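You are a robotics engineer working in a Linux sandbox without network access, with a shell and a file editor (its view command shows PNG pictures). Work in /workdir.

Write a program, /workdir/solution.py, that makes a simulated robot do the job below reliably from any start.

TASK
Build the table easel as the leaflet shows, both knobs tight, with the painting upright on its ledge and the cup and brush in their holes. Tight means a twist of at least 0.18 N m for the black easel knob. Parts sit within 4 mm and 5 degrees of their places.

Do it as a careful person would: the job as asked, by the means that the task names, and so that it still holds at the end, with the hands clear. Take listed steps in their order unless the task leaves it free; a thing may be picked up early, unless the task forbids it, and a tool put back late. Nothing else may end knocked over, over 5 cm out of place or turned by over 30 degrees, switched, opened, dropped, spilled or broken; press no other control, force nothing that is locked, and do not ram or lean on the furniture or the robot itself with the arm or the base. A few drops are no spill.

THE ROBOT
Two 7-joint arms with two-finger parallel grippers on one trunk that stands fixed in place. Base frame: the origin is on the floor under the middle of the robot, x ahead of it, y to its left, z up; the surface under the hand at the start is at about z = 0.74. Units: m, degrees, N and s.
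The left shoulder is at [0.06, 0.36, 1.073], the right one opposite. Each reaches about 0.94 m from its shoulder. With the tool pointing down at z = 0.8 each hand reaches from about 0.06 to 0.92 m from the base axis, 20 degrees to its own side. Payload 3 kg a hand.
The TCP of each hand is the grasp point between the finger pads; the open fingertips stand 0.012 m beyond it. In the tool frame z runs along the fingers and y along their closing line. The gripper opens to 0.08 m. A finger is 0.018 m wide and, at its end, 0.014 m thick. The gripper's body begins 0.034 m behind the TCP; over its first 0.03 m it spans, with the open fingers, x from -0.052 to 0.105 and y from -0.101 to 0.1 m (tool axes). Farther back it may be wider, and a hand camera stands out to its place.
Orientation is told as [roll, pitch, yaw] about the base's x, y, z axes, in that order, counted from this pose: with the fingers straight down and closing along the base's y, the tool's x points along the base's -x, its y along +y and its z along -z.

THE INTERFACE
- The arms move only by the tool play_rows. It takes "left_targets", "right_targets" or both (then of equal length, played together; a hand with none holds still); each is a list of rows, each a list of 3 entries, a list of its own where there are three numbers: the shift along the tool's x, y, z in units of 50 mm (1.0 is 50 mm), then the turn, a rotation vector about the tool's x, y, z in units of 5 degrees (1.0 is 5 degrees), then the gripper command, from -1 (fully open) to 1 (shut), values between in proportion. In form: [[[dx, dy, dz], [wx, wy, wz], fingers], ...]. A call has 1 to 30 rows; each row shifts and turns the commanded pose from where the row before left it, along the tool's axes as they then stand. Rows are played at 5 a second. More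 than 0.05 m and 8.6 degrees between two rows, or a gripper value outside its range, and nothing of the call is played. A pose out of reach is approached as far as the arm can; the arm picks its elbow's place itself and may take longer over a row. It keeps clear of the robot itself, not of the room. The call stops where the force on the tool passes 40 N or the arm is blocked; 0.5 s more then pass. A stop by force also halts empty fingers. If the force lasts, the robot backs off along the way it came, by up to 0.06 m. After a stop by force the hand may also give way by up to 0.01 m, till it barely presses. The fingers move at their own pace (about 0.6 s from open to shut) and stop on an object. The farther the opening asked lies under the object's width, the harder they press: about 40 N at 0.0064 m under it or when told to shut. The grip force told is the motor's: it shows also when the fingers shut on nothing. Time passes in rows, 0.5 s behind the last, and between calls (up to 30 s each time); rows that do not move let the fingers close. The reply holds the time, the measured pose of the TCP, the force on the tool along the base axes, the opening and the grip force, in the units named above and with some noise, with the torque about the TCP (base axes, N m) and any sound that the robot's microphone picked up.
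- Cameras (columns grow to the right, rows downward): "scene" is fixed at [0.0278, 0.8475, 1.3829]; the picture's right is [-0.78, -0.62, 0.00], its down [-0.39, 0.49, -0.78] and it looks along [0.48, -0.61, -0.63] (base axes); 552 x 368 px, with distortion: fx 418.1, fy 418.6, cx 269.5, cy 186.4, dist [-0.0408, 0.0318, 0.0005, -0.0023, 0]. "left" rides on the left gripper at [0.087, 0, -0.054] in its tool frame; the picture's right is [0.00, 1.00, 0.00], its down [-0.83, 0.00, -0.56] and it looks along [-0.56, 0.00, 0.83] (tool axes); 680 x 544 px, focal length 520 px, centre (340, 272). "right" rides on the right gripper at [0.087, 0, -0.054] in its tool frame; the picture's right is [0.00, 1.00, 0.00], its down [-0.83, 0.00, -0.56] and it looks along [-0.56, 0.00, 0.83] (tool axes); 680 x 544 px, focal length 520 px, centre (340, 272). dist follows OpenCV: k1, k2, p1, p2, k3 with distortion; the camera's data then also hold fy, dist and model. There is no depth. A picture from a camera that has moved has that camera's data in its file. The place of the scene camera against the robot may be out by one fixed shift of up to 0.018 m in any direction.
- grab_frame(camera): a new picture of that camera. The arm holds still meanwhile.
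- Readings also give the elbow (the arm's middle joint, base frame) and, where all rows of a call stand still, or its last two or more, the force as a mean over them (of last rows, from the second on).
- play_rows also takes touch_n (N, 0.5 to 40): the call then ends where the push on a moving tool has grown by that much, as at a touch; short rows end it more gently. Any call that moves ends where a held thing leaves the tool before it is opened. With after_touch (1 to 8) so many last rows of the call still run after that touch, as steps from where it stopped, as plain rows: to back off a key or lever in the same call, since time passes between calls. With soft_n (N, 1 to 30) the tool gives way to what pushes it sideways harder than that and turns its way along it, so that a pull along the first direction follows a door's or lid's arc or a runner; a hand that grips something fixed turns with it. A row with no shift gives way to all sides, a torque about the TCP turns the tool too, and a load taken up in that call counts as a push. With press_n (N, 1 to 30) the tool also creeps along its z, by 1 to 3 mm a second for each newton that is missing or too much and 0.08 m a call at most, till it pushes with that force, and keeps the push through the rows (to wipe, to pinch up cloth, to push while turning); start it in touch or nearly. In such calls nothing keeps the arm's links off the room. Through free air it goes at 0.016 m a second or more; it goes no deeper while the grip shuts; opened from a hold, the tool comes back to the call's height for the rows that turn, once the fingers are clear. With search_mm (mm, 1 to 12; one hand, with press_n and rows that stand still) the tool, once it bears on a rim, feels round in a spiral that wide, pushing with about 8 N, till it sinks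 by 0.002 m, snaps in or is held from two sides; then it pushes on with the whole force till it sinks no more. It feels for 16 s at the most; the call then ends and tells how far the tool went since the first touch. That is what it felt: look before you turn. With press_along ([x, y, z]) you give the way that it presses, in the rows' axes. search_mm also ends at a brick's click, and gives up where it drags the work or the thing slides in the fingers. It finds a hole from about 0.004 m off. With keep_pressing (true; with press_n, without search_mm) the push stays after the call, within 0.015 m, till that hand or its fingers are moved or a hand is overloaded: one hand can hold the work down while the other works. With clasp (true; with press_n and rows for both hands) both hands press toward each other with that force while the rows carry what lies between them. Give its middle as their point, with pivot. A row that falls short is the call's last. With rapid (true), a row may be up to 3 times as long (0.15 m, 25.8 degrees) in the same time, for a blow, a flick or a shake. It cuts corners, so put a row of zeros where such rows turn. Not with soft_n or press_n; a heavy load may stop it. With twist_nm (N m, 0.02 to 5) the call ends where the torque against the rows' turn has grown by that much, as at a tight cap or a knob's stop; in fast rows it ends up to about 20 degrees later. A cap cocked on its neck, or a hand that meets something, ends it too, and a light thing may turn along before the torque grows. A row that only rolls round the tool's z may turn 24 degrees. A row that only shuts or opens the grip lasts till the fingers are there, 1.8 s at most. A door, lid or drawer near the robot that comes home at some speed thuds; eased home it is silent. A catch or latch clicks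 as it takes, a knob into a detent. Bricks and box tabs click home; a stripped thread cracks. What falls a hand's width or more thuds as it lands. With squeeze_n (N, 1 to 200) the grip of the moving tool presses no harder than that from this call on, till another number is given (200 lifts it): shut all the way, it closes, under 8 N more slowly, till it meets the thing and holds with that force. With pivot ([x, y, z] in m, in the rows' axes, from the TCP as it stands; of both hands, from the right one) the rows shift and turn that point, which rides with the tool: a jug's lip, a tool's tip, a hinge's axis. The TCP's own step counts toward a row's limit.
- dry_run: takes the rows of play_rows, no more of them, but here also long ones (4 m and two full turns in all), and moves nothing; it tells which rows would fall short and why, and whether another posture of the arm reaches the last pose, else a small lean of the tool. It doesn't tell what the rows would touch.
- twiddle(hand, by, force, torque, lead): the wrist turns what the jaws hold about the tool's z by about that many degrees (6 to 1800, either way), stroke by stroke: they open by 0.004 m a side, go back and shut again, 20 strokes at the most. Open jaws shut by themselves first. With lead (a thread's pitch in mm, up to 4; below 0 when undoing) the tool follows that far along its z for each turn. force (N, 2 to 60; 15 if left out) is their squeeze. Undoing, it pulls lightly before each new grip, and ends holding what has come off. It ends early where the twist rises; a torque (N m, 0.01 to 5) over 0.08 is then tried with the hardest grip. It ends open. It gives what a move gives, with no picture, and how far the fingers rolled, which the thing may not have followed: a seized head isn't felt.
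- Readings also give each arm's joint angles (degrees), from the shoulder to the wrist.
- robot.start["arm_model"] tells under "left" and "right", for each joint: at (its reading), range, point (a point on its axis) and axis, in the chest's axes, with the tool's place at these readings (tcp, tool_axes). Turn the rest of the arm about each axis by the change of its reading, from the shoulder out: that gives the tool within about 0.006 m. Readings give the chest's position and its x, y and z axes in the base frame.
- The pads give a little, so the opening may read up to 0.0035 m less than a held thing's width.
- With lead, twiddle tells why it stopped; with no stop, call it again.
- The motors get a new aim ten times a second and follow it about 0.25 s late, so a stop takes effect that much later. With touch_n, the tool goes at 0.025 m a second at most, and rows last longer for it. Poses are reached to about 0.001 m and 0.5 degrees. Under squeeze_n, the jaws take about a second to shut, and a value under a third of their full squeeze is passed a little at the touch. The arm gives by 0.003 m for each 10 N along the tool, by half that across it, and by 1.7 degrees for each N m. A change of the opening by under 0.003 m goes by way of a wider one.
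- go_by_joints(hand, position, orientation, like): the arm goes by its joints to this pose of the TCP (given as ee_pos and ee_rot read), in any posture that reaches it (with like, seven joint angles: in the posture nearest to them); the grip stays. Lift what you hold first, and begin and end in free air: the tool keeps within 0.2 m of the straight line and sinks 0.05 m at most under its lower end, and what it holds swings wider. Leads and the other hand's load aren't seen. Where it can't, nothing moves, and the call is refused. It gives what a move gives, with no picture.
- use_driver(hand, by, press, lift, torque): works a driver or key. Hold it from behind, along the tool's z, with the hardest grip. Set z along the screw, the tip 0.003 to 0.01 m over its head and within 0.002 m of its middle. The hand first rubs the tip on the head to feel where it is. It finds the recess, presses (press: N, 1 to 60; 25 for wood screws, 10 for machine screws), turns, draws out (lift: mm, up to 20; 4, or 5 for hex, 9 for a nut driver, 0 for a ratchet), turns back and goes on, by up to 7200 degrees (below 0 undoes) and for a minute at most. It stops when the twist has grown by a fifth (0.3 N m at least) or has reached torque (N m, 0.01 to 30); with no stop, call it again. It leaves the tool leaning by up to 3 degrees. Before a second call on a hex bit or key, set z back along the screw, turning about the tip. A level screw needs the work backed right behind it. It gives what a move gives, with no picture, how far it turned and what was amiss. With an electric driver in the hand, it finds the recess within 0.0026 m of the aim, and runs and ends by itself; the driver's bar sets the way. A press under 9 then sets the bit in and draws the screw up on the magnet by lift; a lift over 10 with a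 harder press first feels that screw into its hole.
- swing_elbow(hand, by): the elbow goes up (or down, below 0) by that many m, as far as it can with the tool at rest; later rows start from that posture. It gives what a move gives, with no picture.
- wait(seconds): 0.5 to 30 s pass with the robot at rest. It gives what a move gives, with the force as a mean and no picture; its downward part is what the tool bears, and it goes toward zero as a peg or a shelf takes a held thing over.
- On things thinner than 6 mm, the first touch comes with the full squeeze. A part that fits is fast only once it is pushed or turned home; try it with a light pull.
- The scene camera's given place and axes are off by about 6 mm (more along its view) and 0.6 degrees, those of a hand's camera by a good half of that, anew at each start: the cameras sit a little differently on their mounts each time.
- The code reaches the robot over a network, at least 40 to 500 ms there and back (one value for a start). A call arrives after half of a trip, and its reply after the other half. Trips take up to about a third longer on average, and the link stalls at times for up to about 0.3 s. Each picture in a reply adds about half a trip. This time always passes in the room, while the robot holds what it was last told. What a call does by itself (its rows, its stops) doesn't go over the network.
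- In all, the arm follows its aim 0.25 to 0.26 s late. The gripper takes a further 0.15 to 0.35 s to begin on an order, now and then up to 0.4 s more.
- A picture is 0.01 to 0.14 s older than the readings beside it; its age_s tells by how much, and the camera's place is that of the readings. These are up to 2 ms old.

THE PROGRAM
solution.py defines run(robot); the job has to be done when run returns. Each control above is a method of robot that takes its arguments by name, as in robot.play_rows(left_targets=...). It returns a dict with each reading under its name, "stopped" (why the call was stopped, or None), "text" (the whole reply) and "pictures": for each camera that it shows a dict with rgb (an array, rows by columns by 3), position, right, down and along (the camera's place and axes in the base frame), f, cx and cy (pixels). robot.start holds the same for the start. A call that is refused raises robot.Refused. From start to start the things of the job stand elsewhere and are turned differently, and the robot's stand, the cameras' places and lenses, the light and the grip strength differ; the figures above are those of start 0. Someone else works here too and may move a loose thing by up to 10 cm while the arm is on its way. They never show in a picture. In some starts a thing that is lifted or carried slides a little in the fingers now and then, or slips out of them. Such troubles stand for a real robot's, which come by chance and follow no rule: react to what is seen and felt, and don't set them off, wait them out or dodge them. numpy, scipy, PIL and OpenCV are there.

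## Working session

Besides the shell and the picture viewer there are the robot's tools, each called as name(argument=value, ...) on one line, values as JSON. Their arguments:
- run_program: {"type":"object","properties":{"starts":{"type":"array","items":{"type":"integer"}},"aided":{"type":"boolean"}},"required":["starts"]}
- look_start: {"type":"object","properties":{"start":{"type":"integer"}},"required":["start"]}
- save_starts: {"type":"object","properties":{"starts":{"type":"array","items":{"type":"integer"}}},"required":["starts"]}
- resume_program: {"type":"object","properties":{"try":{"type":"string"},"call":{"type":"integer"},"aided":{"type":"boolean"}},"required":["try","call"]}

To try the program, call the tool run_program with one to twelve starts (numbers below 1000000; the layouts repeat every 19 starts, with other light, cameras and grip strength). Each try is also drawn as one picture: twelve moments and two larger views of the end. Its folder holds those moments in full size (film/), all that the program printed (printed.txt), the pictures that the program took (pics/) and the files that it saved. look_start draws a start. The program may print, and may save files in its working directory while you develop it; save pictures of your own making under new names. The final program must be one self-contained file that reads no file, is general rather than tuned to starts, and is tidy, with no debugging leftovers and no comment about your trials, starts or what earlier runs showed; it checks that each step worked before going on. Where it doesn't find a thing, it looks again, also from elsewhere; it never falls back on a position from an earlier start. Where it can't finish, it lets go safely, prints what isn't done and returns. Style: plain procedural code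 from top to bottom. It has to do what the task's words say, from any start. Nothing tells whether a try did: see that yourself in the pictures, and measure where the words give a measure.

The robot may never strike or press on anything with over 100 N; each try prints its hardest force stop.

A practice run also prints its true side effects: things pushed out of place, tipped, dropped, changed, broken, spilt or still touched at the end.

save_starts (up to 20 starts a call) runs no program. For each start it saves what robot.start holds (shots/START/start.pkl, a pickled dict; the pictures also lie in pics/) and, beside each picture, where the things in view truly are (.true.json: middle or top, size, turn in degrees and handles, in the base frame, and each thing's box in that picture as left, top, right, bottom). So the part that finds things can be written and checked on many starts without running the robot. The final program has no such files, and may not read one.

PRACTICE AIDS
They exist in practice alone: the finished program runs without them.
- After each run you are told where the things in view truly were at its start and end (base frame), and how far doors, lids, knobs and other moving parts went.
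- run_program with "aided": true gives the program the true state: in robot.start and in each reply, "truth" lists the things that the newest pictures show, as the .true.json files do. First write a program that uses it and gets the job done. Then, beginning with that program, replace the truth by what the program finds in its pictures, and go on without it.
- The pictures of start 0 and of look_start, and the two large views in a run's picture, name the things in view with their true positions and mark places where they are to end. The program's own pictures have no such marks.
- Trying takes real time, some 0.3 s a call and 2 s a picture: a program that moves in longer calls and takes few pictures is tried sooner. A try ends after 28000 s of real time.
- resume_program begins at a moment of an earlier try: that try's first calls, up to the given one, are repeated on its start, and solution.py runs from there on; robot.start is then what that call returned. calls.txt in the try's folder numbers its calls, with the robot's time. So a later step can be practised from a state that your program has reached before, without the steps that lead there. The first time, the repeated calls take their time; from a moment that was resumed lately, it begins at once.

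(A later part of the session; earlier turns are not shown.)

View /workdir/dev/a.png

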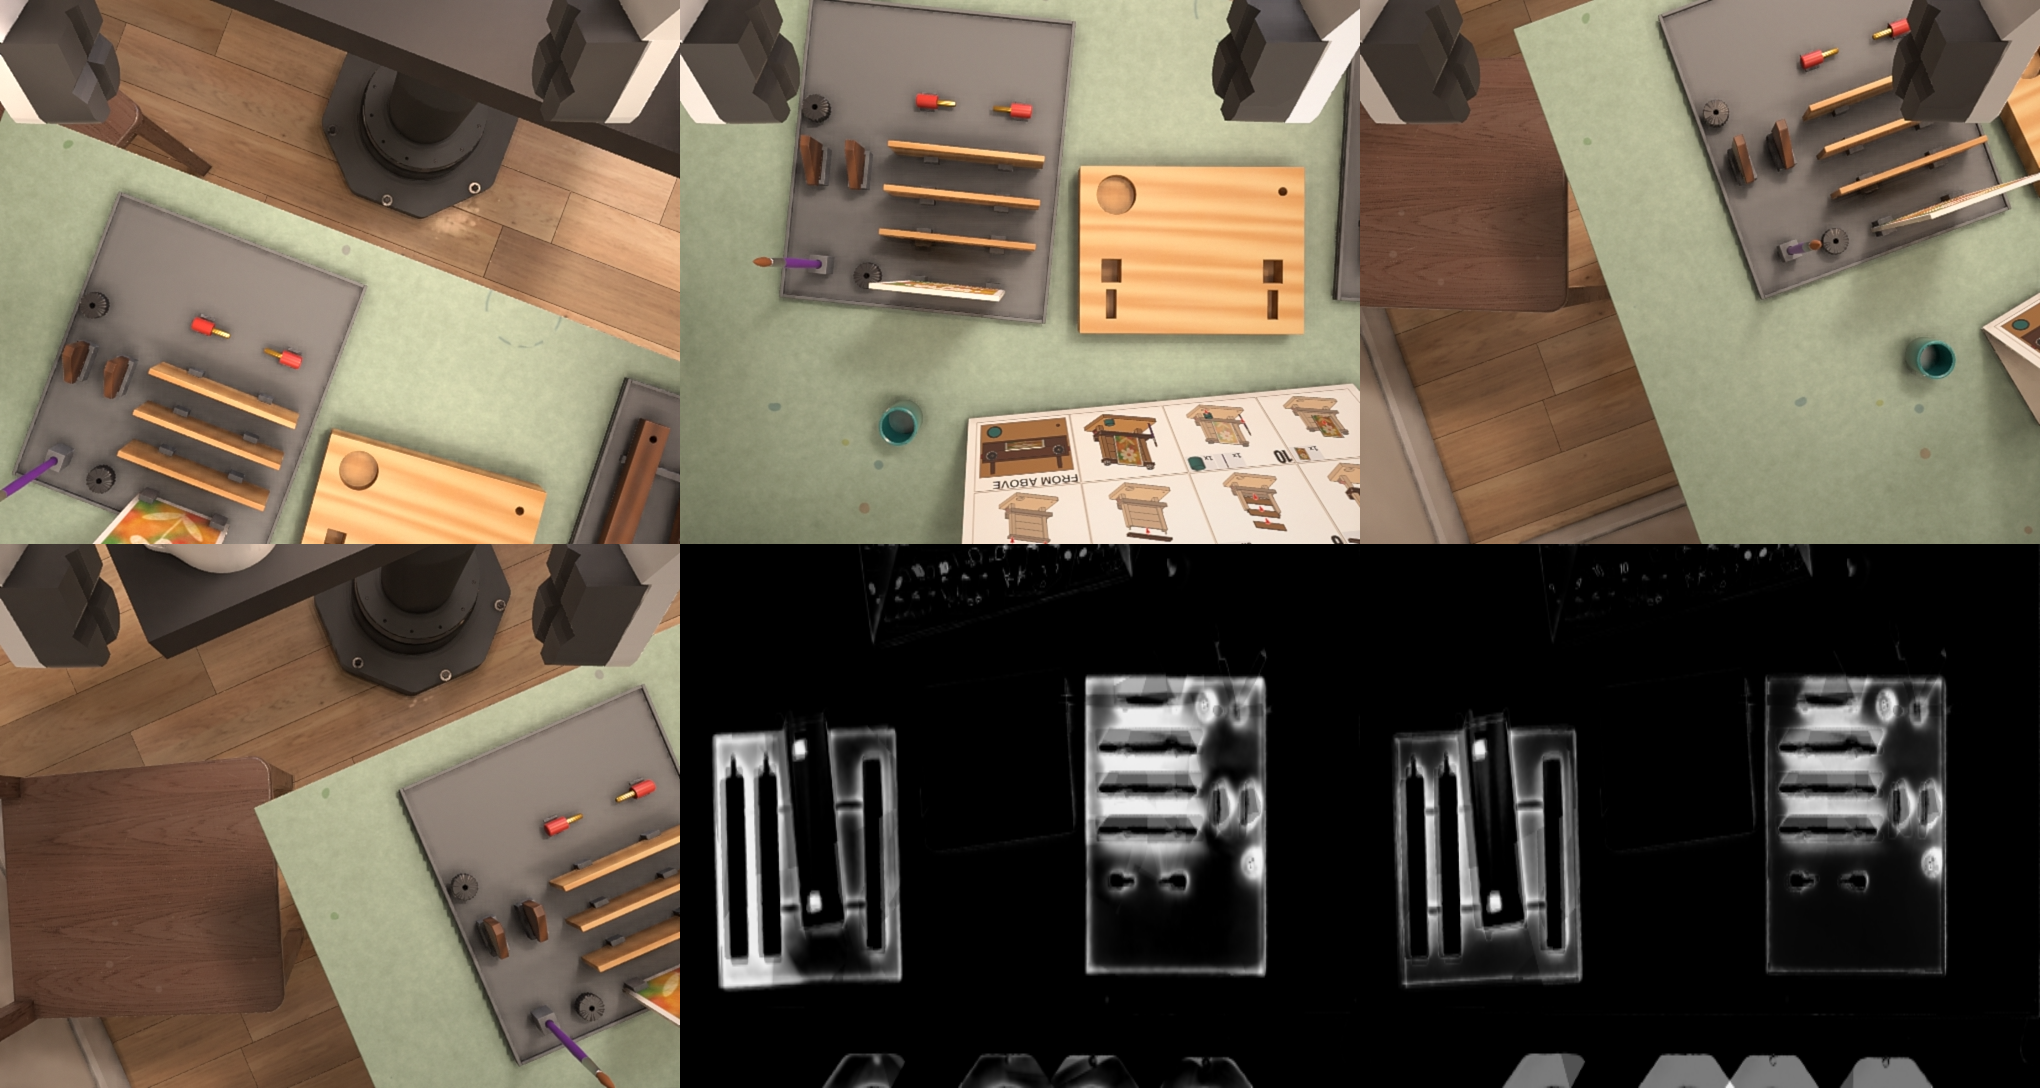

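```bash
cd /workdir; ls; ls src dev; wc -l src/*
```

```text
dev
pics
runs
shots
solution.py
src
start0
dev:
__pycache__
a.png
all_dump.py
b.png
build.py
c.png
cal0.pkl
d.png
dbg.py
dims.py
ed.py
env.py
found0.pkl
found1.pkl
found10.pkl
found11.pkl
found12.pkl
found13.pkl
found14.pkl
found15.pkl
found16.pkl
found17.pkl
found18.pkl
found2.pkl
found3.pkl
found4.pkl
found5.pkl
found6.pkl
found7.pkl
found8.pkl
found9.pkl
l0.png
l1.png
l2.png
lib0.py
m0.png
m12.png
m18.png
m6.png
mont.py
o1.txt
o2.txt
r.sh
t_cal.py
t_cal2.py
t_col.py
t_d2.py
t_d3.py
t_dim.py
t_find.py
t_ik.py
t_k.py
t_lay.py
t_map.py
t_p2.py
t_par.py
t_plan.py
t_q.py
t_s.py
t_sv.py
t_v.py
t_w2.py
t_way.py
t_x.py
t_z2.py
tab.py
tile.py
tj.py
truth.txt
tv.py
tz.py
x_a.py
x_b.py
x_k.py
x_r.py
x_res.py
x_s.py
x_survey.py
x_t.py

src:
10_geometry.py
15_hand.py
20_kit.py
30_fit.py
32_colour.py
35_room.py
40_motion.py
50_find.py
60_plan.py
70_see.py
80_work.py
90_run.py
  164 src/10_geometry.py
   78 src/15_hand.py
   74 src/20_kit.py
  183 src/30_fit.py
   66 src/32_colour.py
  104 src/35_room.py
  223 src/40_motion.py
  144 src/50_find.py
  199 src/60_plan.py
  205 src/70_see.py
  264 src/80_work.py
  119 src/90_run.py
 1823 total
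```

```bash
cd /workdir; cat src/10_geometry.py src/15_hand.py src/20_kit.py
```

```text
"""Builds the table easel: finds the parts with the hand cameras, then follows the leaflet step by step."""
import itertools

import cv2
import numpy as np
from scipy.spatial import ConvexHull
from scipy.spatial.transform import Rotation

MM = 0.001
X, Y, Z = np.eye(3)
HANDS = ("left", "right")


# ---------------------------------------------------------------- frames

def turn(axis, degrees):
    return Rotation.from_rotvec(np.asarray(axis, float) * np.radians(degrees)).as_matrix()


def frame(position=(0, 0, 0), rotation=None):
    pose = np.eye(4)
    pose[:3, 3] = position
    if rotation is not None:
        pose[:3, :3] = rotation
    return pose


def frame_mm(x, y, z, rotation=None):
    return frame(np.array([x, y, z]) * MM, rotation)


def inverse(pose):
    return frame(-pose[:3, :3].T @ pose[:3, 3], pose[:3, :3].T)


def apply(pose, points):
    return np.asarray(points) @ pose[:3, :3].T + pose[:3, 3]


def shifted(pose, by):
    return frame(pose[:3, 3] + by, pose[:3, :3])


def unit(vectors):
    return vectors / np.maximum(np.linalg.norm(vectors, axis=-1, keepdims=True), 1e-12)


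def turn_between(first, second):
    """Rotation vector (base axes, radians) that takes the first pose's axes to the second's."""
    return Rotation.from_matrix(second[:3, :3] @ first[:3, :3].T).as_rotvec()


def gap(first, second):
    """Distance (m) and angle (degrees) between two poses."""
    return np.linalg.norm(first[:3, 3] - second[:3, 3]), np.degrees(np.linalg.norm(turn_between(first, second)))


def small_move(step):
    return frame(step[:3], Rotation.from_rotvec(step[3:]).as_matrix())


def align(source, target):
    """The shortest rotation that takes one direction to another."""
    axis = np.cross(source, target)
    return turn(unit(axis), np.degrees(np.arctan2(np.linalg.norm(axis), source @ target)))


def yaw_of(direction):
    return np.degrees(np.arctan2(direction[1], direction[0]))


def wrap(degrees):
    return (degrees + 180) % 360 - 180


# ---------------------------------------------------------------- shapes (given in mm, kept in m)

def solid(corners, edges=None):
    corners = np.asarray(corners, float) * MM
    planes = np.unique(ConvexHull(corners).equations.round(7) + 0.0, axis=0)
    middle = (corners.min(0) + corners.max(0)) / 2
    return {"planes": planes, "corners": corners, "middle": middle,
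            "radius": np.linalg.norm(corners - middle, axis=1).max(),
            "edges": [(corners[a], corners[b]) for a, b in edges or []]}


def prism(outline, axis, low, high, sharp=True):
    """A convex outline in the two other axes, drawn out along one axis."""
    n = len(outline)
    corners = [np.insert(np.array(point, float), axis, level) for level in (low, high) for point in outline]
    edges = [(i + k, (i + 1) % n + k) for i in range(n) for k in (0, n)] + [(i, i + n) for i in range(n)]
    return solid(corners, edges if sharp else None)


def box(x0, x1, y0, y1, z0, z1, sharp=True):
    return prism([(x0, y0), (x1, y0), (x1, y1), (x0, y1)], 2, z0, z1, sharp)


def circle(radius, count):
    angles = np.arange(count) * 2 * np.pi / count
    return radius * np.column_stack([np.cos(angles), np.sin(angles)])


def cylinder(radius, z0, z1, x=0.0):
    return prism(circle(radius, 12) + (x, 0), 2, z0, z1, sharp=False)


def rectangle(x, y, z, width, depth):
    corners = [np.array([x + a * width / 2, y + b * depth / 2, z]) * MM for a, b in ((-1, -1), (1, -1), (1, 1), (-1, 1))]
    return [(corners[i], corners[(i + 1) % 4]) for i in range(4)]


def depth_in(piece, points):
    """Signed distance of points from a convex piece; negative inside."""
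    return (points @ piece["planes"][:, :3].T + piece["planes"][:, 3]).max(-1)


def along_line(start, end, spacing):
    count = max(1, int(round(np.linalg.norm(end - start) / spacing)))
    return start + ((np.arange(count) + 0.5) / count)[:, None] * (end - start)


def skin_of(piece, spacing):
    """Points that cover the surface of a convex piece."""
    corners = piece["corners"]
    points = []
    for a, b, c in corners[ConvexHull(corners).simplices]:
        count = int(max(np.linalg.norm(b - a), np.linalg.norm(c - a), np.linalg.norm(c - b)) / spacing * 2) + 1
        i, j = np.nonzero(np.add.outer(np.arange(count + 1), np.arange(count + 1)) <= count)
        points.append(a + np.outer(i / count, b - a) + np.outer(j / count, c - a))
    points = np.vstack([corners] + points)
    first = np.unique(np.round(points / spacing).astype(int), axis=0, return_index=True)[1]
    return points[np.union1d(first, np.arange(len(corners)))]


def shape(solids, lines=(), rings=(), rods=(), spacing=2.0):
    """A part's model: convex pieces, and points on the edges that a camera can see.

    rings are (centre, axis, radius); rods are (z0, z1, radius0, radius1, x) along the part's z.
    """
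    spacing *= MM
    points, tangents = [np.zeros((0, 3))], [np.zeros((0, 3))]
    for start, end in [edge for piece in solids for edge in piece["edges"]]:
        run, tangent = along_line(start, end, spacing), unit(end - start)
        around = circle(0.2 * MM, 16) @ turn(Z, 7)[:2, :2] @ align(Z, tangent)[:, :2].T if tangent[2] > -0.99 else \
            circle(0.2 * MM, 16) @ turn(Z, 7)[:2, :2] @ np.eye(3)[:2]
        filled = np.min([depth_in(piece, run[:, None] + around) for piece in solids], axis=0) < 0
        run = run[~np.isin(filled.sum(1), (8, 16))]
        points.append(run)
        tangents.append(np.tile(tangent, (len(run), 1)))
    for start, end in lines:
        points.append(along_line(start, end, min(spacing, 2 * MM)))
        tangents.append(np.tile(unit(end - start), (len(points[-1]), 1)))
    for centre, axis, radius in rings:
        spokes = circle(1, max(12, int(2 * np.pi * radius / 1.5))) @ align(Z, axis)[:, :2].T
        points.append((np.array(centre) + radius * spokes) * MM)
        tangents.append(np.cross(axis, spokes))
    flanks = [along_line(np.array([x, 0, z0, r0]) * MM, np.array([x, 0, z1, r1]) * MM, 1.5 * MM) for z0, z1, r0, r1, x in rods]
    corners = np.vstack([piece["corners"] for piece in solids])
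    return {"solids": solids, "points": np.vstack(points), "tangents": np.vstack(tangents),
            "flanks": np.vstack([np.zeros((0, 4))] + flanks), "corners": corners,
            "middle": (corners.min(0) + corners.max(0)) / 2,
            "skin": np.vstack([skin_of(piece, 6 * MM) for piece in solids])}



# ---------------------------------------------------------------- the robot's own shape (tool frame) and reach

DOWN = np.diag([-1.0, 1.0, -1.0])
FINGER = [box(-9, 9, 0, 14, -14, 12), prism([(1, -14), (14, -14), (26, -30), (26, -36), (1, -36)], 0, -10.5, 10.5)]
PALM = [prism([(-20, -34), (20, -34), (31, -75), (31, -105), (-31, -105), (-31, -75)], 1, -102, 102),
        box(-52, -20, -16, 16, -90, -45),
        prism([(28, -98), (80, -60), (99, -50), (112, -72), (95, -90), (28, -114)], 1, -17, 17),
        cylinder(46, -215, -105)]
FINGER_SKIN = np.vstack([skin_of(piece, 5 * MM) for piece in FINGER])
PALM_SKIN = np.vstack([skin_of(piece, 9 * MM) for piece in PALM])
LINK = [cylinder(65, -40, 400)]
LINK_RADIUS = 0.062
ARM_SPACING = np.r_[0.205, 0.195, [0.18] * 19]
EASY_POSTURE = np.array([0, -10, 0, 110, 0, 70, -45.0])
COMFORT = [(-110, -75, -70, 34, -100, 0, -360), (110, 100, 70, 170, 100, 180, 360)]

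state = {}


def finger_poses(width):
    return [frame(rotation=turn(Z, angle)) @ frame((0, width / 2, 0)) for angle in (0, 180)]


def arm_chain(hand, angles):
    """For rows of joint angles: a point on each joint's axis, the axes, and the tool's poses."""
    model = state["arm"][hand]
    rotation, shift = np.tile(np.eye(3), (len(angles), 1, 1)), np.zeros((len(angles), 3))
    points, axes = [], []
    for joint in range(7):
        points.append(rotation @ model["point"][joint] + shift)
        axes.append(rotation @ model["axis"][joint])
        step = Rotation.from_rotvec(axes[-1] * np.radians(angles[:, joint] - model["at"][joint])[:, None]).as_matrix()
        rotation, shift = step @ rotation, np.einsum("nij,nj->ni", step, shift - points[-1]) + points[-1]
    poses = np.tile(np.eye(4), (len(angles), 1, 1))
    poses[:, :3, :3], poses[:, :3, 3] = rotation, shift
    return np.stack(points, 1), np.stack(axes, 1), poses @ model["tool"]


def wrist_roll(hand, poses):
    """The tool's spin about the vertical, counted within the wrist's range, and the last joint's angle for it."""
    quaternion = Rotation.from_matrix(poses[..., :3, :3] @ DOWN).as_quat()
    spin = np.degrees(2 * np.arctan2(quaternion[..., 2], quaternion[..., 3]))
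    bearing = yaw_of((poses[..., :3, 3] - state["arm"][hand]["point"][0]).T)
    side = 1 if hand == "left" else -1
    roll = wrap(side * (spin - bearing) - EASY_POSTURE[6]) + EASY_POSTURE[6]
    return bearing + side * roll, roll


def postures(hand, poses):
    """For tool poses: the joints' points, how many degrees the joints have to spare (below zero: out of reach), and their angles."""
    low, high = state["arm"][hand]["range"].T
    angles = np.tile(EASY_POSTURE, (len(poses), 1))
    angles[:, 6] = wrist_roll(hand, poses)[1]
    for round_number in range(24):
        points, axes, tools = arm_chain(hand, angles)
        twist = Rotation.from_matrix(poses[:, :3, :3] @ tools[:, :3, :3].transpose(0, 2, 1)).as_rotvec()
        miss = np.hstack([poses[:, :3, 3] - tools[:, :3, 3], 0.3 * twist])
        rates = np.concatenate([np.cross(axes, tools[:, None, :3, 3] - points), 0.3 * axes], axis=2)
        pull = np.radians(EASY_POSTURE - angles) * (1, 1, 1, 1, 1, 1, 0) * (0.3 if round_number < 16 else 0)
        wanted = miss - np.einsum("njk,nj->nk", rates, pull)
        normal = rates.transpose(0, 2, 1) @ rates + 4e-4 * np.eye(6)
        change = pull + (rates @ np.linalg.solve(normal, wanted[..., None]))[..., 0]
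        angles = angles + np.degrees(change / np.maximum(1, np.abs(change).max(1, keepdims=True) / 0.35))
    spare = np.minimum(angles - np.maximum(low, COMFORT[0]), np.minimum(high, COMFORT[1]) - angles).min(1)
    return points, np.where(np.linalg.norm(miss, axis=1) < MM, spare, -90), angles


def spine_points(points, poses):
    """Points along the arm from its shoulder to the TCP, from the joints' points and the tool's poses."""
    knots = [points[:, 0], points[:, 3], points[:, 4], poses[:, :3, 3] - 0.21 * poses[:, :3, 2], poses[:, :3, 3]]
    runs = [a + share * (b - a) for a, b, count in zip(knots, knots[1:], (5, 9, 2, 4)) for share in np.arange(count) / count]
    return np.stack(runs + knots[-1:], 1)


def parked(hand):
    return frame((0.34, 0.68 if hand == "left" else -0.68, 1.2), DOWN)

# ---------------------------------------------------------------- the kit
# Axes of every part as it sits in the easel: x to the right, y to the back, z up.

def tray(width, depth, holders):
    """An open tray; holders are (x, y, width, depth, height)."""
    x, y = width / 2, depth / 2
    rims = [box(-x, x, -y, 4 - y, 0, 10), box(-x, x, y - 4, y, 0, 10), box(-x, 4 - x, -y, y, 0, 10), box(x - 4, x, -y, y, 0, 10)]
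    blocks = [box(u - w / 2, u + w / 2, v - d / 2, v + d / 2, 6, 6 + h) for u, v, w, d, h in holders]
    return shape([box(-x, x, -y, y, 0, 6)] + rims + blocks, spacing=5)


SHAPES = {
    "small_tray": tray(290, 330, [(x, y, 16, 16, 12) for x in (-85, -5) for y in (-5, 40, 85)] + [(x, 135, 14, 14, 20) for x in (-77, -13)]
                       + [(x, 20, 19, 38, 11) for x in (70, 115)] + [(100, 125, 17, 17, 20)] + [(x, -61, 14, 19, 3) for x in (-96, 6)]),
    "long_tray": tray(290, 280, [(0, y, 240, 8, 6) for y in (-55, 55)]),
    "leaflet": shape([box(-218, 218, 0, 30, -1, 0, sharp=False), prism([(0, 0), (200, 0), (165, 300)], 0, -218, 218)], spacing=8),
    "base": shape([box(-118, 118, -88, 88, 0, 26)],
                  lines=[edge for x in (-85, 85) for edge in rectangle(x, 22, 26, 20.8, 24.8) + rectangle(x, 57, 26, 11, 31)],
                  rings=[((-95, -62, 26), Z, 4.35), ((80, -58, 26), Z, 20.8)], spacing=4),
    "upright": shape([box(-10, 4, -12, 12, 0, 198), box(4, 10, -12, 12, 0, 73), box(4, 10, -12, -3.65, 73, 198),
                      box(4, 10, 3.65, 12, 73, 198), cylinder(2.6, 198, 217, -2)],
                     rings=[((x, 0, 56), X, 3.4) for x in (-10, 10)], rods=[(199, 215, 2.6, 2.6, -2)], spacing=2.5),
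    "brace": shape([prism([(0, 0), (45, 0), (45, 8), (11, 33), (0, 33)], 0, -5, 5), box(-5, 5, 7.5, 37.5, -14, 0)], spacing=1.5),
    "peg": shape([cylinder(7, -22, 0), cylinder(3, 0, 20)], rings=[((0, 0, -22), Z, 6.5), ((0, 0, 0), Z, 6.8), ((0, 0, 20), Z, 2.2)],
                 rods=[(-20, -1, 7, 7, 0), (1, 18.5, 3, 3, 0)]),
    "ledge": shape([box(-112, 112, -46, -13, 0, 13), box(-74, 74, -13, 13, 0, 13), box(-112, -96, -13, 13, 0, 13),
                    box(96, 112, -13, 13, 0, 13), box(-112, 112, 13, 21, 0, 34), box(-112, 112, -46, -40, 13, 21)], spacing=3),
    "slat": shape([box(-80, 80, -3, 3, 0, 39)], spacing=2.5),
    "rail": shape([box(-104, 104, -14, 14, 0, 12)], rings=[((x, 0, z), Z, 4) for x in (-87, 87) for z in (0, 12)], spacing=2.5),
    "stud": shape([cylinder(2.6, 198, 217, -2)], rings=[((-2, 0, 217), Z, 2)], rods=[(199, 216, 2.6, 2.6, -2)] * 2),
    "knob": shape([cylinder(13.5, 3.3, 14), cylinder(8.5, 0, 3.3)], rods=[(4, 12.5, 13.7, 13.7, 0), (0.3, 3, 8.5, 8.5, 0)],
                  rings=[((0, 0, z), Z, r) for z, r in ((14, 12.9), (14, 3), (3.3, 13.4), (0, 8.5), (0, 3))]),
    "painting": shape([box(-52.5, 52.5, -2, 2, 0, 150)], spacing=2.5),
    "cup": shape([cylinder(20, 0, 34)], rings=[((0, 0, 0), Z, 20), ((0, 0, 34), Z, 20), ((0, 0, 34), Z, 17)], rods=[(1, 33, 20, 20, 0)]),
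    "brush": shape([cylinder(4, 0, 154)], rods=[(0, 130, 4, 4, 0)]),
}


HOLES = [(-85, 22, 17), (85, 22, 17), (-85, 57, 17), (85, 57, 17), (-95, -62, 6), (80, -58, 23)]
MORTISE = 20
FOOT = 26 - MORTISE
PEG_LEVEL = FOOT + 56
SHELF = PEG_LEVEL + 7 + 13
TOP = FOOT + 198
ENDS = np.array([(-87, 0, 0), (87, 0, 0)]) * MM


def place(pose, entry, on=(), way=-Z, drop=0, hover=None, tips=0):
    """A part's place on the base: its pose, how far before that it enters, the uprights that guide it, which way
    it goes in, how far it may slide by itself, where it waits first, and how far it tips forward when let go."""
    return {"pose": pose, "entry": entry * MM, "on": ["upright " + side for side in on], "way": way, "drop": drop * MM,
            "hover": (-12 * way if hover is None else np.array(hover)) * MM, "tips": frame(rotation=turn(X, tips))}


# The leaflet's steps, in their order.
PLACES = {
    "upright left": place(frame_mm(-85, 22, FOOT), MORTISE),
    "upright right": place(frame_mm(85, 22, FOOT, turn(Z, 180)), MORTISE),
    "brace left": place(frame_mm(-85, 34.5, 26), 14, hover=(0, 5, 10)),
    "brace right": place(frame_mm(85, 34.5, 26), 14, hover=(0, 5, 10)),
    "peg left": place(frame_mm(-95, 22, PEG_LEVEL, turn(Y, 90)), 20, ["left"], X),
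    "peg right": place(frame_mm(95, 22, PEG_LEVEL, turn(Y, -90)), 20, ["right"], -X),
    "ledge placed": place(frame_mm(0, 22, SHELF - 13), TOP - SHELF + 13, HANDS, drop=42, hover=(0, 0, 31), tips=3),
    "slat low": place(frame_mm(0, 22, SHELF), TOP - SHELF, HANDS, drop=42),
    "slat middle": place(frame_mm(0, 22, SHELF + 39), TOP - SHELF - 39, HANDS, drop=54),
    "slat high": place(frame_mm(0, 22, SHELF + 78), TOP - SHELF - 78, HANDS, drop=12),
    "rail placed": place(frame_mm(0, 22, TOP), 19, HANDS),
    "knob left": place(frame_mm(-87, 22, TOP + 12), 7, ["left"], hover=(0, 0, 18)),
    "knob right": place(frame_mm(87, 22, TOP + 12), 7, ["right"], hover=(0, 0, 18)),
    "painting placed": place(frame_mm(0, -14, SHELF - 2, turn(X, -4)), 9, tips=-5),
    "brush placed": place(frame_mm(-95, -62, 6), 20),
    "cup placed": place(frame_mm(80, -58, 16), 10),
}
```

```bash
cd /workdir; cat src/30_fit.py src/32_colour.py src/35_room.py
```

```text
# ---------------------------------------------------------------- fitting a model to pictures

def given_pose(picture):
    axes = np.column_stack([picture["right"], picture["down"], picture["along"]])
    return frame(picture["position"], Rotation.from_matrix(axes).as_matrix())


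def blank_view(hand, pose, width, mate):
    """The view of a hand's camera at a tool pose; mate is the other arm's bodies."""
    picture = state["lens"][hand]
    return {"hand": hand, "given": pose @ state["bracket"][hand], "tool": pose, "f": picture["f"],
            "centre": np.array([picture["cx"], picture["cy"]]) - 0.5, "size": np.shape(picture["rgb"])[1::-1], "opening": width,
            "screens": [(pose @ finger, FINGER, 1.5 * MM) for finger in finger_poses(width)] + [(*body, 3 * MM) for body in mate]}


def tool_pose(reply, hand):
    angles = Rotation.from_euler("xyz", reply[hand + "_ee_rot"], degrees=True).as_matrix()
    return frame(reply[hand + "_ee_pos"], angles @ DOWN)


def camera_of(view):
    return view["given"] @ state["mount"][view["hand"]]


def project(view, points):
    local = apply(inverse(camera_of(view)), points)
    return local[..., :2] / np.maximum(local[..., 2:], 1e-4) * view["f"] + view["centre"], local


def in_picture(view, pixels, local, border=3):
    return (local[..., 2] > 0.02) & (pixels > border).all(-1) & (pixels + border < view["size"]).all(-1)


def hidden(eye, points, bodies):
    """Which points are hidden from the eye by (pose, pieces, growth) bodies."""
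    blocked = np.zeros(len(points), bool)
    for pose, pieces, growth in bodies:
        back = inverse(pose)
        start = apply(back, eye)
        rays = apply(back, points) - start
        length = np.linalg.norm(rays, axis=1)
        for piece in pieces:
            offset = piece["middle"] - start
            near = offset @ offset - (rays @ offset / length) ** 2 < (piece["radius"] + abs(growth)) ** 2
            near = np.nonzero(near & ~blocked)[0]
            if len(near):
                normals = piece["planes"][:, :3]
                rate = rays[near] @ normals.T
                cross = (growth - normals @ start - piece["planes"][:, 3]) / np.where(rate == 0, 1e-12, rate)
                enter = np.maximum(np.where(rate < 0, cross, 0).max(1), 0)
                blocked[near] = enter < np.minimum(np.where(rate >= 0, cross, 1).min(1), 1)
    return blocked


def visible_edges(view, parts, others):
    """Edge points and tangents (base frame) of (kind, pose) parts that this view shows."""
    eye = camera_of(view)[:3, 3]
    points, tangents, spacing = [], [], []
    for kind, pose in parts:
        model = SHAPES[kind]
        points.append(apply(pose, model["points"]))
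        tangents.append(model["tangents"] @ pose[:3, :3].T)
        if len(model["flanks"]):
            local = apply(inverse(pose), eye)
            facing = unit(local * (1, 1, 0))
            axis, radius = model["flanks"][:, :3], model["flanks"][:, 3:]
            sine = np.minimum(radius / max(np.hypot(*local[:2]), 1e-6), 1)
            for side in (-1, 1):
                spoke = sine * facing + side * np.sqrt(1 - sine ** 2) * np.cross(Z, facing)
                points.append(apply(pose, axis + radius * spoke)[sine[:, 0] < 0.9])
                tangents.append(np.tile(pose[:3, 2], (len(points[-1]), 1)))
    points, tangents = np.vstack(points), np.vstack(tangents)
    keep = in_picture(view, *project(view, points)) & (np.abs((unit(points - eye) * tangents).sum(1)) < 0.985)
    points, tangents = points[keep], tangents[keep]
    bodies = [(pose, SHAPES[kind]["solids"], -0.15 * MM) for kind, pose in list(parts) + list(others)]
    keep = ~hidden(eye, points, bodies + view["screens"])
    return points[keep], tangents[keep]


def edge_courses(view, points, tangents):
    """For edge points: pixel, direction in the picture, pixels moved across the edge per metre, and weight."""
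    pixels, local = project(view, points)
    ahead = project(view, points + tangents * 0.5 * MM)[0] - pixels
    across = unit(ahead)[:, ::-1] * (1, -1)
    gain = np.column_stack([across, -(across * local[:, :2]).sum(1) / local[:, 2]]) * (view["f"] / local[:, 2:])
    return pixels, unit(ahead), gain @ camera_of(view)[:3, :3].T, np.minimum(1, np.linalg.norm(ahead, axis=1))


def edge_profiles(view, pixels, along, reach):
    """Contrast across each edge point at half-pixel steps."""
    across = along[:, ::-1] * (1, -1)
    steps = np.arange(-2 * reach - 1, 2 * reach + 2) / 2
    tones = 0
    for offset in (-1.5, 0, 1.5):
        grid = (pixels[:, None] + steps[:, None] * across[:, None] + offset * along[:, None]).astype(np.float32)
        tones = tones + cv2.remap(view["tone"], grid, None, cv2.INTER_LINEAR, borderMode=cv2.BORDER_REPLICATE) / 3
    slope = tones[:, 2:] - tones[:, :-2]
    grey = slope.mean(-1, keepdims=True)
    return np.sqrt(grey[..., 0] ** 2 + 3 * ((slope - grey) ** 2).sum(-1))


def edge_peaks(contrast):
    """Sub-pixel places and strengths of the contrast peaks of each profile."""
    left, middle, right = contrast[:, :-2], contrast[:, 1:-1], contrast[:, 2:]
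    is_peak = (middle >= left) & (middle > right) & (middle > 0.07)
    fine = 0.5 * (left - right) / np.minimum(left - 2 * middle + right, -1e-6)
    places = (np.arange(middle.shape[1]) - (middle.shape[1] - 1) / 2 + np.clip(fine, -1, 1)) / 2
    return places, np.where(is_peak, middle ** 2 / (middle ** 2 + 0.25 ** 2), 0)


def twist_rates(points, gain, pivot):
    local, gain = apply(inverse(pivot), points), gain @ pivot[:3, :3]
    return np.hstack([gain, np.cross(local, gain)])


def best_start(contrast, rates, weight, spread):
    """Searches the whole prior for the move that puts the edge points on the most contrast."""
    rng = np.random.default_rng(0)
    pick = rng.permutation(len(rates))[:350]
    score = (contrast[pick] / (contrast[pick] + 0.4) * weight[pick, None]).astype(np.float32)
    rates, middle = rates[pick], (contrast.shape[1] - 1) / 2
    steps = np.vstack([np.zeros(6), rng.normal(size=(2500, 6)) * spread])
    for blur in (4.0, 2.5, 1.5, 1.0, 0.7):
        soft = cv2.GaussianBlur(score, (0, 0), sigmaX=blur, sigmaY=0.01)
        soft[:, [0, -1]] = 0
        index = np.clip(steps @ rates.T * 2 + middle + 0.5, 0, 2 * middle).astype(int)
        value = soft[np.arange(len(pick)), index].sum(1) / weight[pick].sum() - 0.004 * ((steps / spread) ** 2).sum(1)
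        best = steps[np.argsort(-value)[:40]]
        scatter = np.linalg.inv(rates.T @ rates / len(pick) / (0.35 * blur) ** 2 + np.diag(4 / spread ** 2))
        steps = np.vstack([best, np.repeat(best, 25, 0) + rng.normal(size=(1000, 6)) @ np.linalg.cholesky(scatter).T])
    return best[0]


def spread_of(shift_mm, turn_degrees):
    return np.r_[np.ones(3) * shift_mm * MM, np.radians(np.ones(3) * turn_degrees)]


def fit(parts, views, pivot, spread, others=(), calibrate=False, search=True):
    """Moves rigidly joined (kind, pose) parts until their edges lie on those in the views.

    spread is how far they may be off, along and about the pivot's axes. With calibrate the cameras' mounts are
    fitted too. Returns the move (base frame), the share of edge points that match, and the remaining uncertainty.
    """
    step = np.zeros(6)
    hands = [hand for hand in HANDS if calibrate and any(view["hand"] == hand for view in views)]
    prior = np.concatenate([spread] + [spread_of(4, 0.5)] * len(hands))
    stages = ([None] if search else []) + ([8.0, 5.0, 3.0] if calibrate else []) + [2.0, 1.2, 0.8]
    for scale in stages:
        move = pivot @ small_move(step) @ inverse(pivot)
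        placed = [(kind, move @ pose) for kind, pose in parts]
        reach = 36 if scale is None else int(2.5 * scale + 3)
        contrast, rates, weight = [], [], []
        for view in views:
            points, tangents = visible_edges(view, placed, others)
            if len(points):
                pixels, along, gain, share = edge_courses(view, points, tangents)
                mounts = [-twist_rates(points, gain, camera_of(view)) * (hand == view["hand"]) for hand in hands]
                contrast.append(edge_profiles(view, pixels, along, reach))
                rates.append(np.hstack([twist_rates(points, gain, shifted(pivot, pivot[:3, :3] @ step[:3]))] + mounts))
                weight.append(share)
        if sum(map(len, weight)) < 12:
            return np.eye(4), 0.0, spread
        contrast, rates, weight = np.vstack(contrast), np.vstack(rates), np.concatenate(weight)
        if scale is None:
            step = best_start(contrast, rates[:, :6], weight, spread)
            continue
        places, strength = edge_peaks(contrast)
        so_far = np.concatenate([step] + [np.r_[state["mount"][hand][:3, 3], turn_between(np.eye(4), state["mount"][hand])] for hand in hands])
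        change = np.zeros(len(prior))
        for _ in range(8):
            miss = places - (rates @ change)[:, None]
            match = strength * np.exp(-0.5 * (miss / scale) ** 2)
            chosen = np.arange(len(miss)), match.argmax(1)
            trust = match[chosen] * weight / max(1.0, 0.5 * scale) ** 2 * min(1.0, 300 / weight.sum()) ** 0.5
            normal = rates.T @ (rates * trust[:, None]) + np.diag(prior ** -2)
            change = np.linalg.solve(normal, rates.T @ (trust * places[chosen]) - so_far / prior ** 2)
        step = np.r_[step[:3] + change[:3], (Rotation.from_rotvec(change[3:6]) * Rotation.from_rotvec(step[3:])).as_rotvec()]
        for i, hand in enumerate(hands):
            state["mount"][hand] = state["mount"][hand] @ small_move(change[6 * i + 6:6 * i + 12])
    quality = (weight * (match[chosen] > 0.2)).sum() / weight.sum()
    return pivot @ small_move(step) @ inverse(pivot), quality, np.sqrt(np.diag(np.linalg.inv(normal)))[:6]



# ---------------------------------------------------------------- colours and maps

# Red over green, blue over green and lightness (logarithms), each counted from the table's colour, and their spreads.
COLOURS = {
    "table": ((0, 0, -0.1), (0.035, 0.035, 0.45)),
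    "grey": ((0.11, 0.12, -0.28), (0.045, 0.04, 0.22)),
    "black": ((0.13, 0.10, -0.95), (0.07, 0.06, 0.3)),
    "pale": ((0.33, -0.26, 0.0), (0.09, 0.09, 0.35)),
    "dark": ((0.42, -0.08, -0.62), (0.09, 0.08, 0.3)),
    "red": ((1.05, 0.0, -0.45), (0.25, 0.12, 0.35)),
    "teal": ((-0.6, 0.1, -0.65), (0.3, 0.1, 0.5)),
    "purple": ((0.6, 0.8, -0.6), (0.25, 0.27, 0.35)),
    "white": ((0.12, 0.07, 0.35), (0.05, 0.06, 0.18)),
    "paint": ((0.2, -0.85, -0.15), (0.4, 0.28, 0.35)),
}
CELL = 2 * MM
MAP_CORNER = np.array([0.16, -0.70])
MAP_SIZE = (820, 430)


def colour_shares(view):
    """For each colour, how surely each pixel has it (0 to 255)."""
    if "shares" not in view:
        logs = np.log(cv2.GaussianBlur(view["rgb"].astype(np.float32), (0, 0), 0.8) + 5)
        tints = np.dstack([logs[..., 0] - logs[..., 1], logs[..., 2] - logs[..., 1], logs.mean(-1)])
        sample = tints[::6, ::6].reshape(-1, 3)
        sample = sample[(sample[:, 2] > 3.9) & (sample[:, 1] - sample[:, 0] > -0.3)]
        greenness = -sample[:, :2].sum(1)
        table = np.median(sample[greenness > np.percentile(greenness, 90)], axis=0)
        for _ in range(4):
            table = np.median(sample[np.linalg.norm(sample[:, :2] - table[:2], axis=1) < 0.06], axis=0)
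        tints -= table
        odds = {name: np.exp(-0.5 * (((tints - np.float32(mean)) / np.float32(spread)) ** 2).sum(-1)) for name, (mean, spread) in COLOURS.items()}
        total = sum(odds.values()) + 2e-4
        shares = {name: value / total for name, value in odds.items()}
        dimmer = cv2.morphologyEx(cv2.GaussianBlur(tints[..., 2], (0, 0), 1.5), cv2.MORPH_BLACKHAT, np.ones((61, 61), np.uint8))
        shares["dim"] = (shares["grey"] + shares["black"]) * np.clip(dimmer / 0.45, 0, 1)
        view["shares"] = {name: (255 * share).astype(np.uint8) for name, share in shares.items()}
    return view["shares"]


def open_pixels(view):
    """Which pixels are not covered by the hand's own fingers."""
    free = np.ones(view["rgb"].shape[:2], np.uint8)
    for pose, pieces, _ in view["screens"][:2]:
        outline = cv2.convexHull(project(view, apply(pose, np.vstack([piece["corners"] for piece in pieces])))[0].astype(np.int32))
        cv2.fillConvexPoly(free, outline, 0)
        cv2.polylines(free, [outline], True, 0, 60)
    return free


def colour_map(views, colours, height):
    """A plan of one level: the share of the views that see one of the colours there (rows: x, columns: y)."""
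    total, count = np.zeros((2, *MAP_SIZE[::-1]), np.float32)
    for view in views:
        pixels, local = project(view, np.array([(*MAP_CORNER + CELL * np.array(step), height) for step in ((0, 1), (1, 0), (0, 0))]))
        lens = np.array([[view["f"], 0, view["centre"][0]], [0, view["f"], view["centre"][1]], [0, 0, 1]])
        warp = lens @ (local - np.array([[1], [1], [0]]) * local[2]).T
        ahead = warp[2, 0] * np.arange(MAP_SIZE[0]) + warp[2, 1] * np.arange(MAP_SIZE[1])[:, None] + warp[2, 2] > 0
        flat = lambda layer: cv2.warpPerspective(layer, warp, MAP_SIZE, flags=cv2.INTER_LINEAR | cv2.WARP_INVERSE_MAP) * ahead
        free = open_pixels(view)
        total += flat(sum(colour_shares(view)[name] for name in colours) * free)
        count += flat(255 * free)
    return total / np.maximum(count, 128)


# ---------------------------------------------------------------- keeping clear

def kind_of(name):
    return name.split()[0]


def parts_now(without=()):
    """(kind, pose) of every known thing, also of those in a hand."""
    held = {name: tool(hand) @ grip for hand, (name, grip) in state["held"].items()}
    return [(kind_of(name), pose) for name, pose in {**state["poses"], **held}.items() if name not in without and name not in state["missing"]]


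def bodies_of(parts):
    return [(pose, SHAPES[kind]["solids"]) for kind, pose in parts]


def hand_bodies(pose, width):
    return [(pose, PALM)] + [(pose @ finger, FINGER) for finger in finger_poses(width)]


def arm_bodies(hand):
    points = arm_chain(hand, joints(hand)[None])[0][0]
    links = [(frame(points[a], align(Z, unit(points[b] - points[a]))), LINK) for a, b in ((1, 3), (3, 4))]
    return links + hand_bodies(tool(hand), opening(hand))


def spine_now(hand):
    return spine_points(arm_chain(hand, joints(hand)[None])[0], tool(hand)[None])[0]


def spine_parked(hand):
    return spine_points(postures(hand, parked(hand)[None])[0], parked(hand)[None])[0]


def other(hand):
    return HANDS[1 - HANDS.index(hand)]


def distances(bodies, points, limit, table=True):
    """How far each point is from the table and the (pose, pieces) bodies, up to limit."""
    flat = points.reshape(-1, 3)
    columns = np.ascontiguousarray(flat.T)
    nearest = np.minimum(columns[2] - state["table"] * table, limit)
    for pose, pieces in bodies:
        corners = apply(pose, np.vstack([piece["corners"] for piece in pieces]))
        low, high = corners.min(0) - limit, corners.max(0) + limit
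        near = np.nonzero(columns[2] < high[2])[0]
        for axis in (1, 0, 2):
            values = columns[axis, near]
            near = near[(values > low[axis]) & (values < high[axis])]
        if len(near):
            local = apply(inverse(pose), flat[near]).T
            for piece in pieces:
                sides = piece["planes"][:, :3] @ local + piece["planes"][:, 3:]
                away = sides.max(0)
                if len(sides) == 6:
                    away = np.minimum(away, 0) + np.sqrt((np.maximum(sides, 0) ** 2).sum(0))
                nearest[near] = np.minimum(nearest[near], away)
    return nearest.reshape(points.shape[:-1])


def carried(poses, points):
    return points @ poses[:, :3, :3].transpose(0, 2, 1) + poses[:, None, :3, 3]


def finger_points(width):
    return np.vstack([apply(finger, FINGER_SKIN) for finger in finger_poses(width)])


def finger_room(poses, width, bodies, limit=0.012):
    return distances(bodies, carried(poses, finger_points(width)), limit).min(1)


def palm_room(poses, bodies, limit=0.012):
    return distances(bodies, carried(poses, PALM_SKIN), limit + 4 * MM).min(1) - 4 * MM


def arm_room(hand, poses, bodies, mate, limit=0.012, reserve=28):
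    """Spare room of the arm's links at each tool pose, from bodies and from the other arm's spine.

    It shrinks where a joint has less than its reserve (degrees) left.
    """
    points, spare, _ = postures(hand, poses)
    spine = spine_points(points, poses)
    room = distances(bodies, spine[:, 5:17], limit + LINK_RADIUS).min(1) - LINK_RADIUS
    apart = (np.linalg.norm(spine[:, 5:, None] - mate, axis=-1) - ARM_SPACING).min((1, 2))
    return np.min([room, 0.014 * (spare / reserve - 1 / 7), apart / 3], axis=0)


def room_along(hand, poses, limit=0.012):
    """Spare room of the whole arm and its load at each pose of a path."""
    poses = np.array(poses)
    load = state["held"].get(hand)
    bodies = bodies_of(parts_now(load[:1] if load else ()))
    mate = arm_bodies(other(hand))
    room = np.min([finger_room(poses, opening(hand), bodies, limit), palm_room(poses, bodies, limit),
                   distances(mate, carried(poses, PALM_SKIN[::3]), limit + 0.02, False).min(1) - 0.02,
                   arm_room(hand, poses, bodies, spine_now(other(hand)), limit, 3)], axis=0)
    if load:
        skin = apply(load[1], SHAPES[kind_of(load[0])]["skin"])
        room = np.minimum(room, distances(bodies + mate, carried(poses, skin), limit).min(1))
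    return room
```

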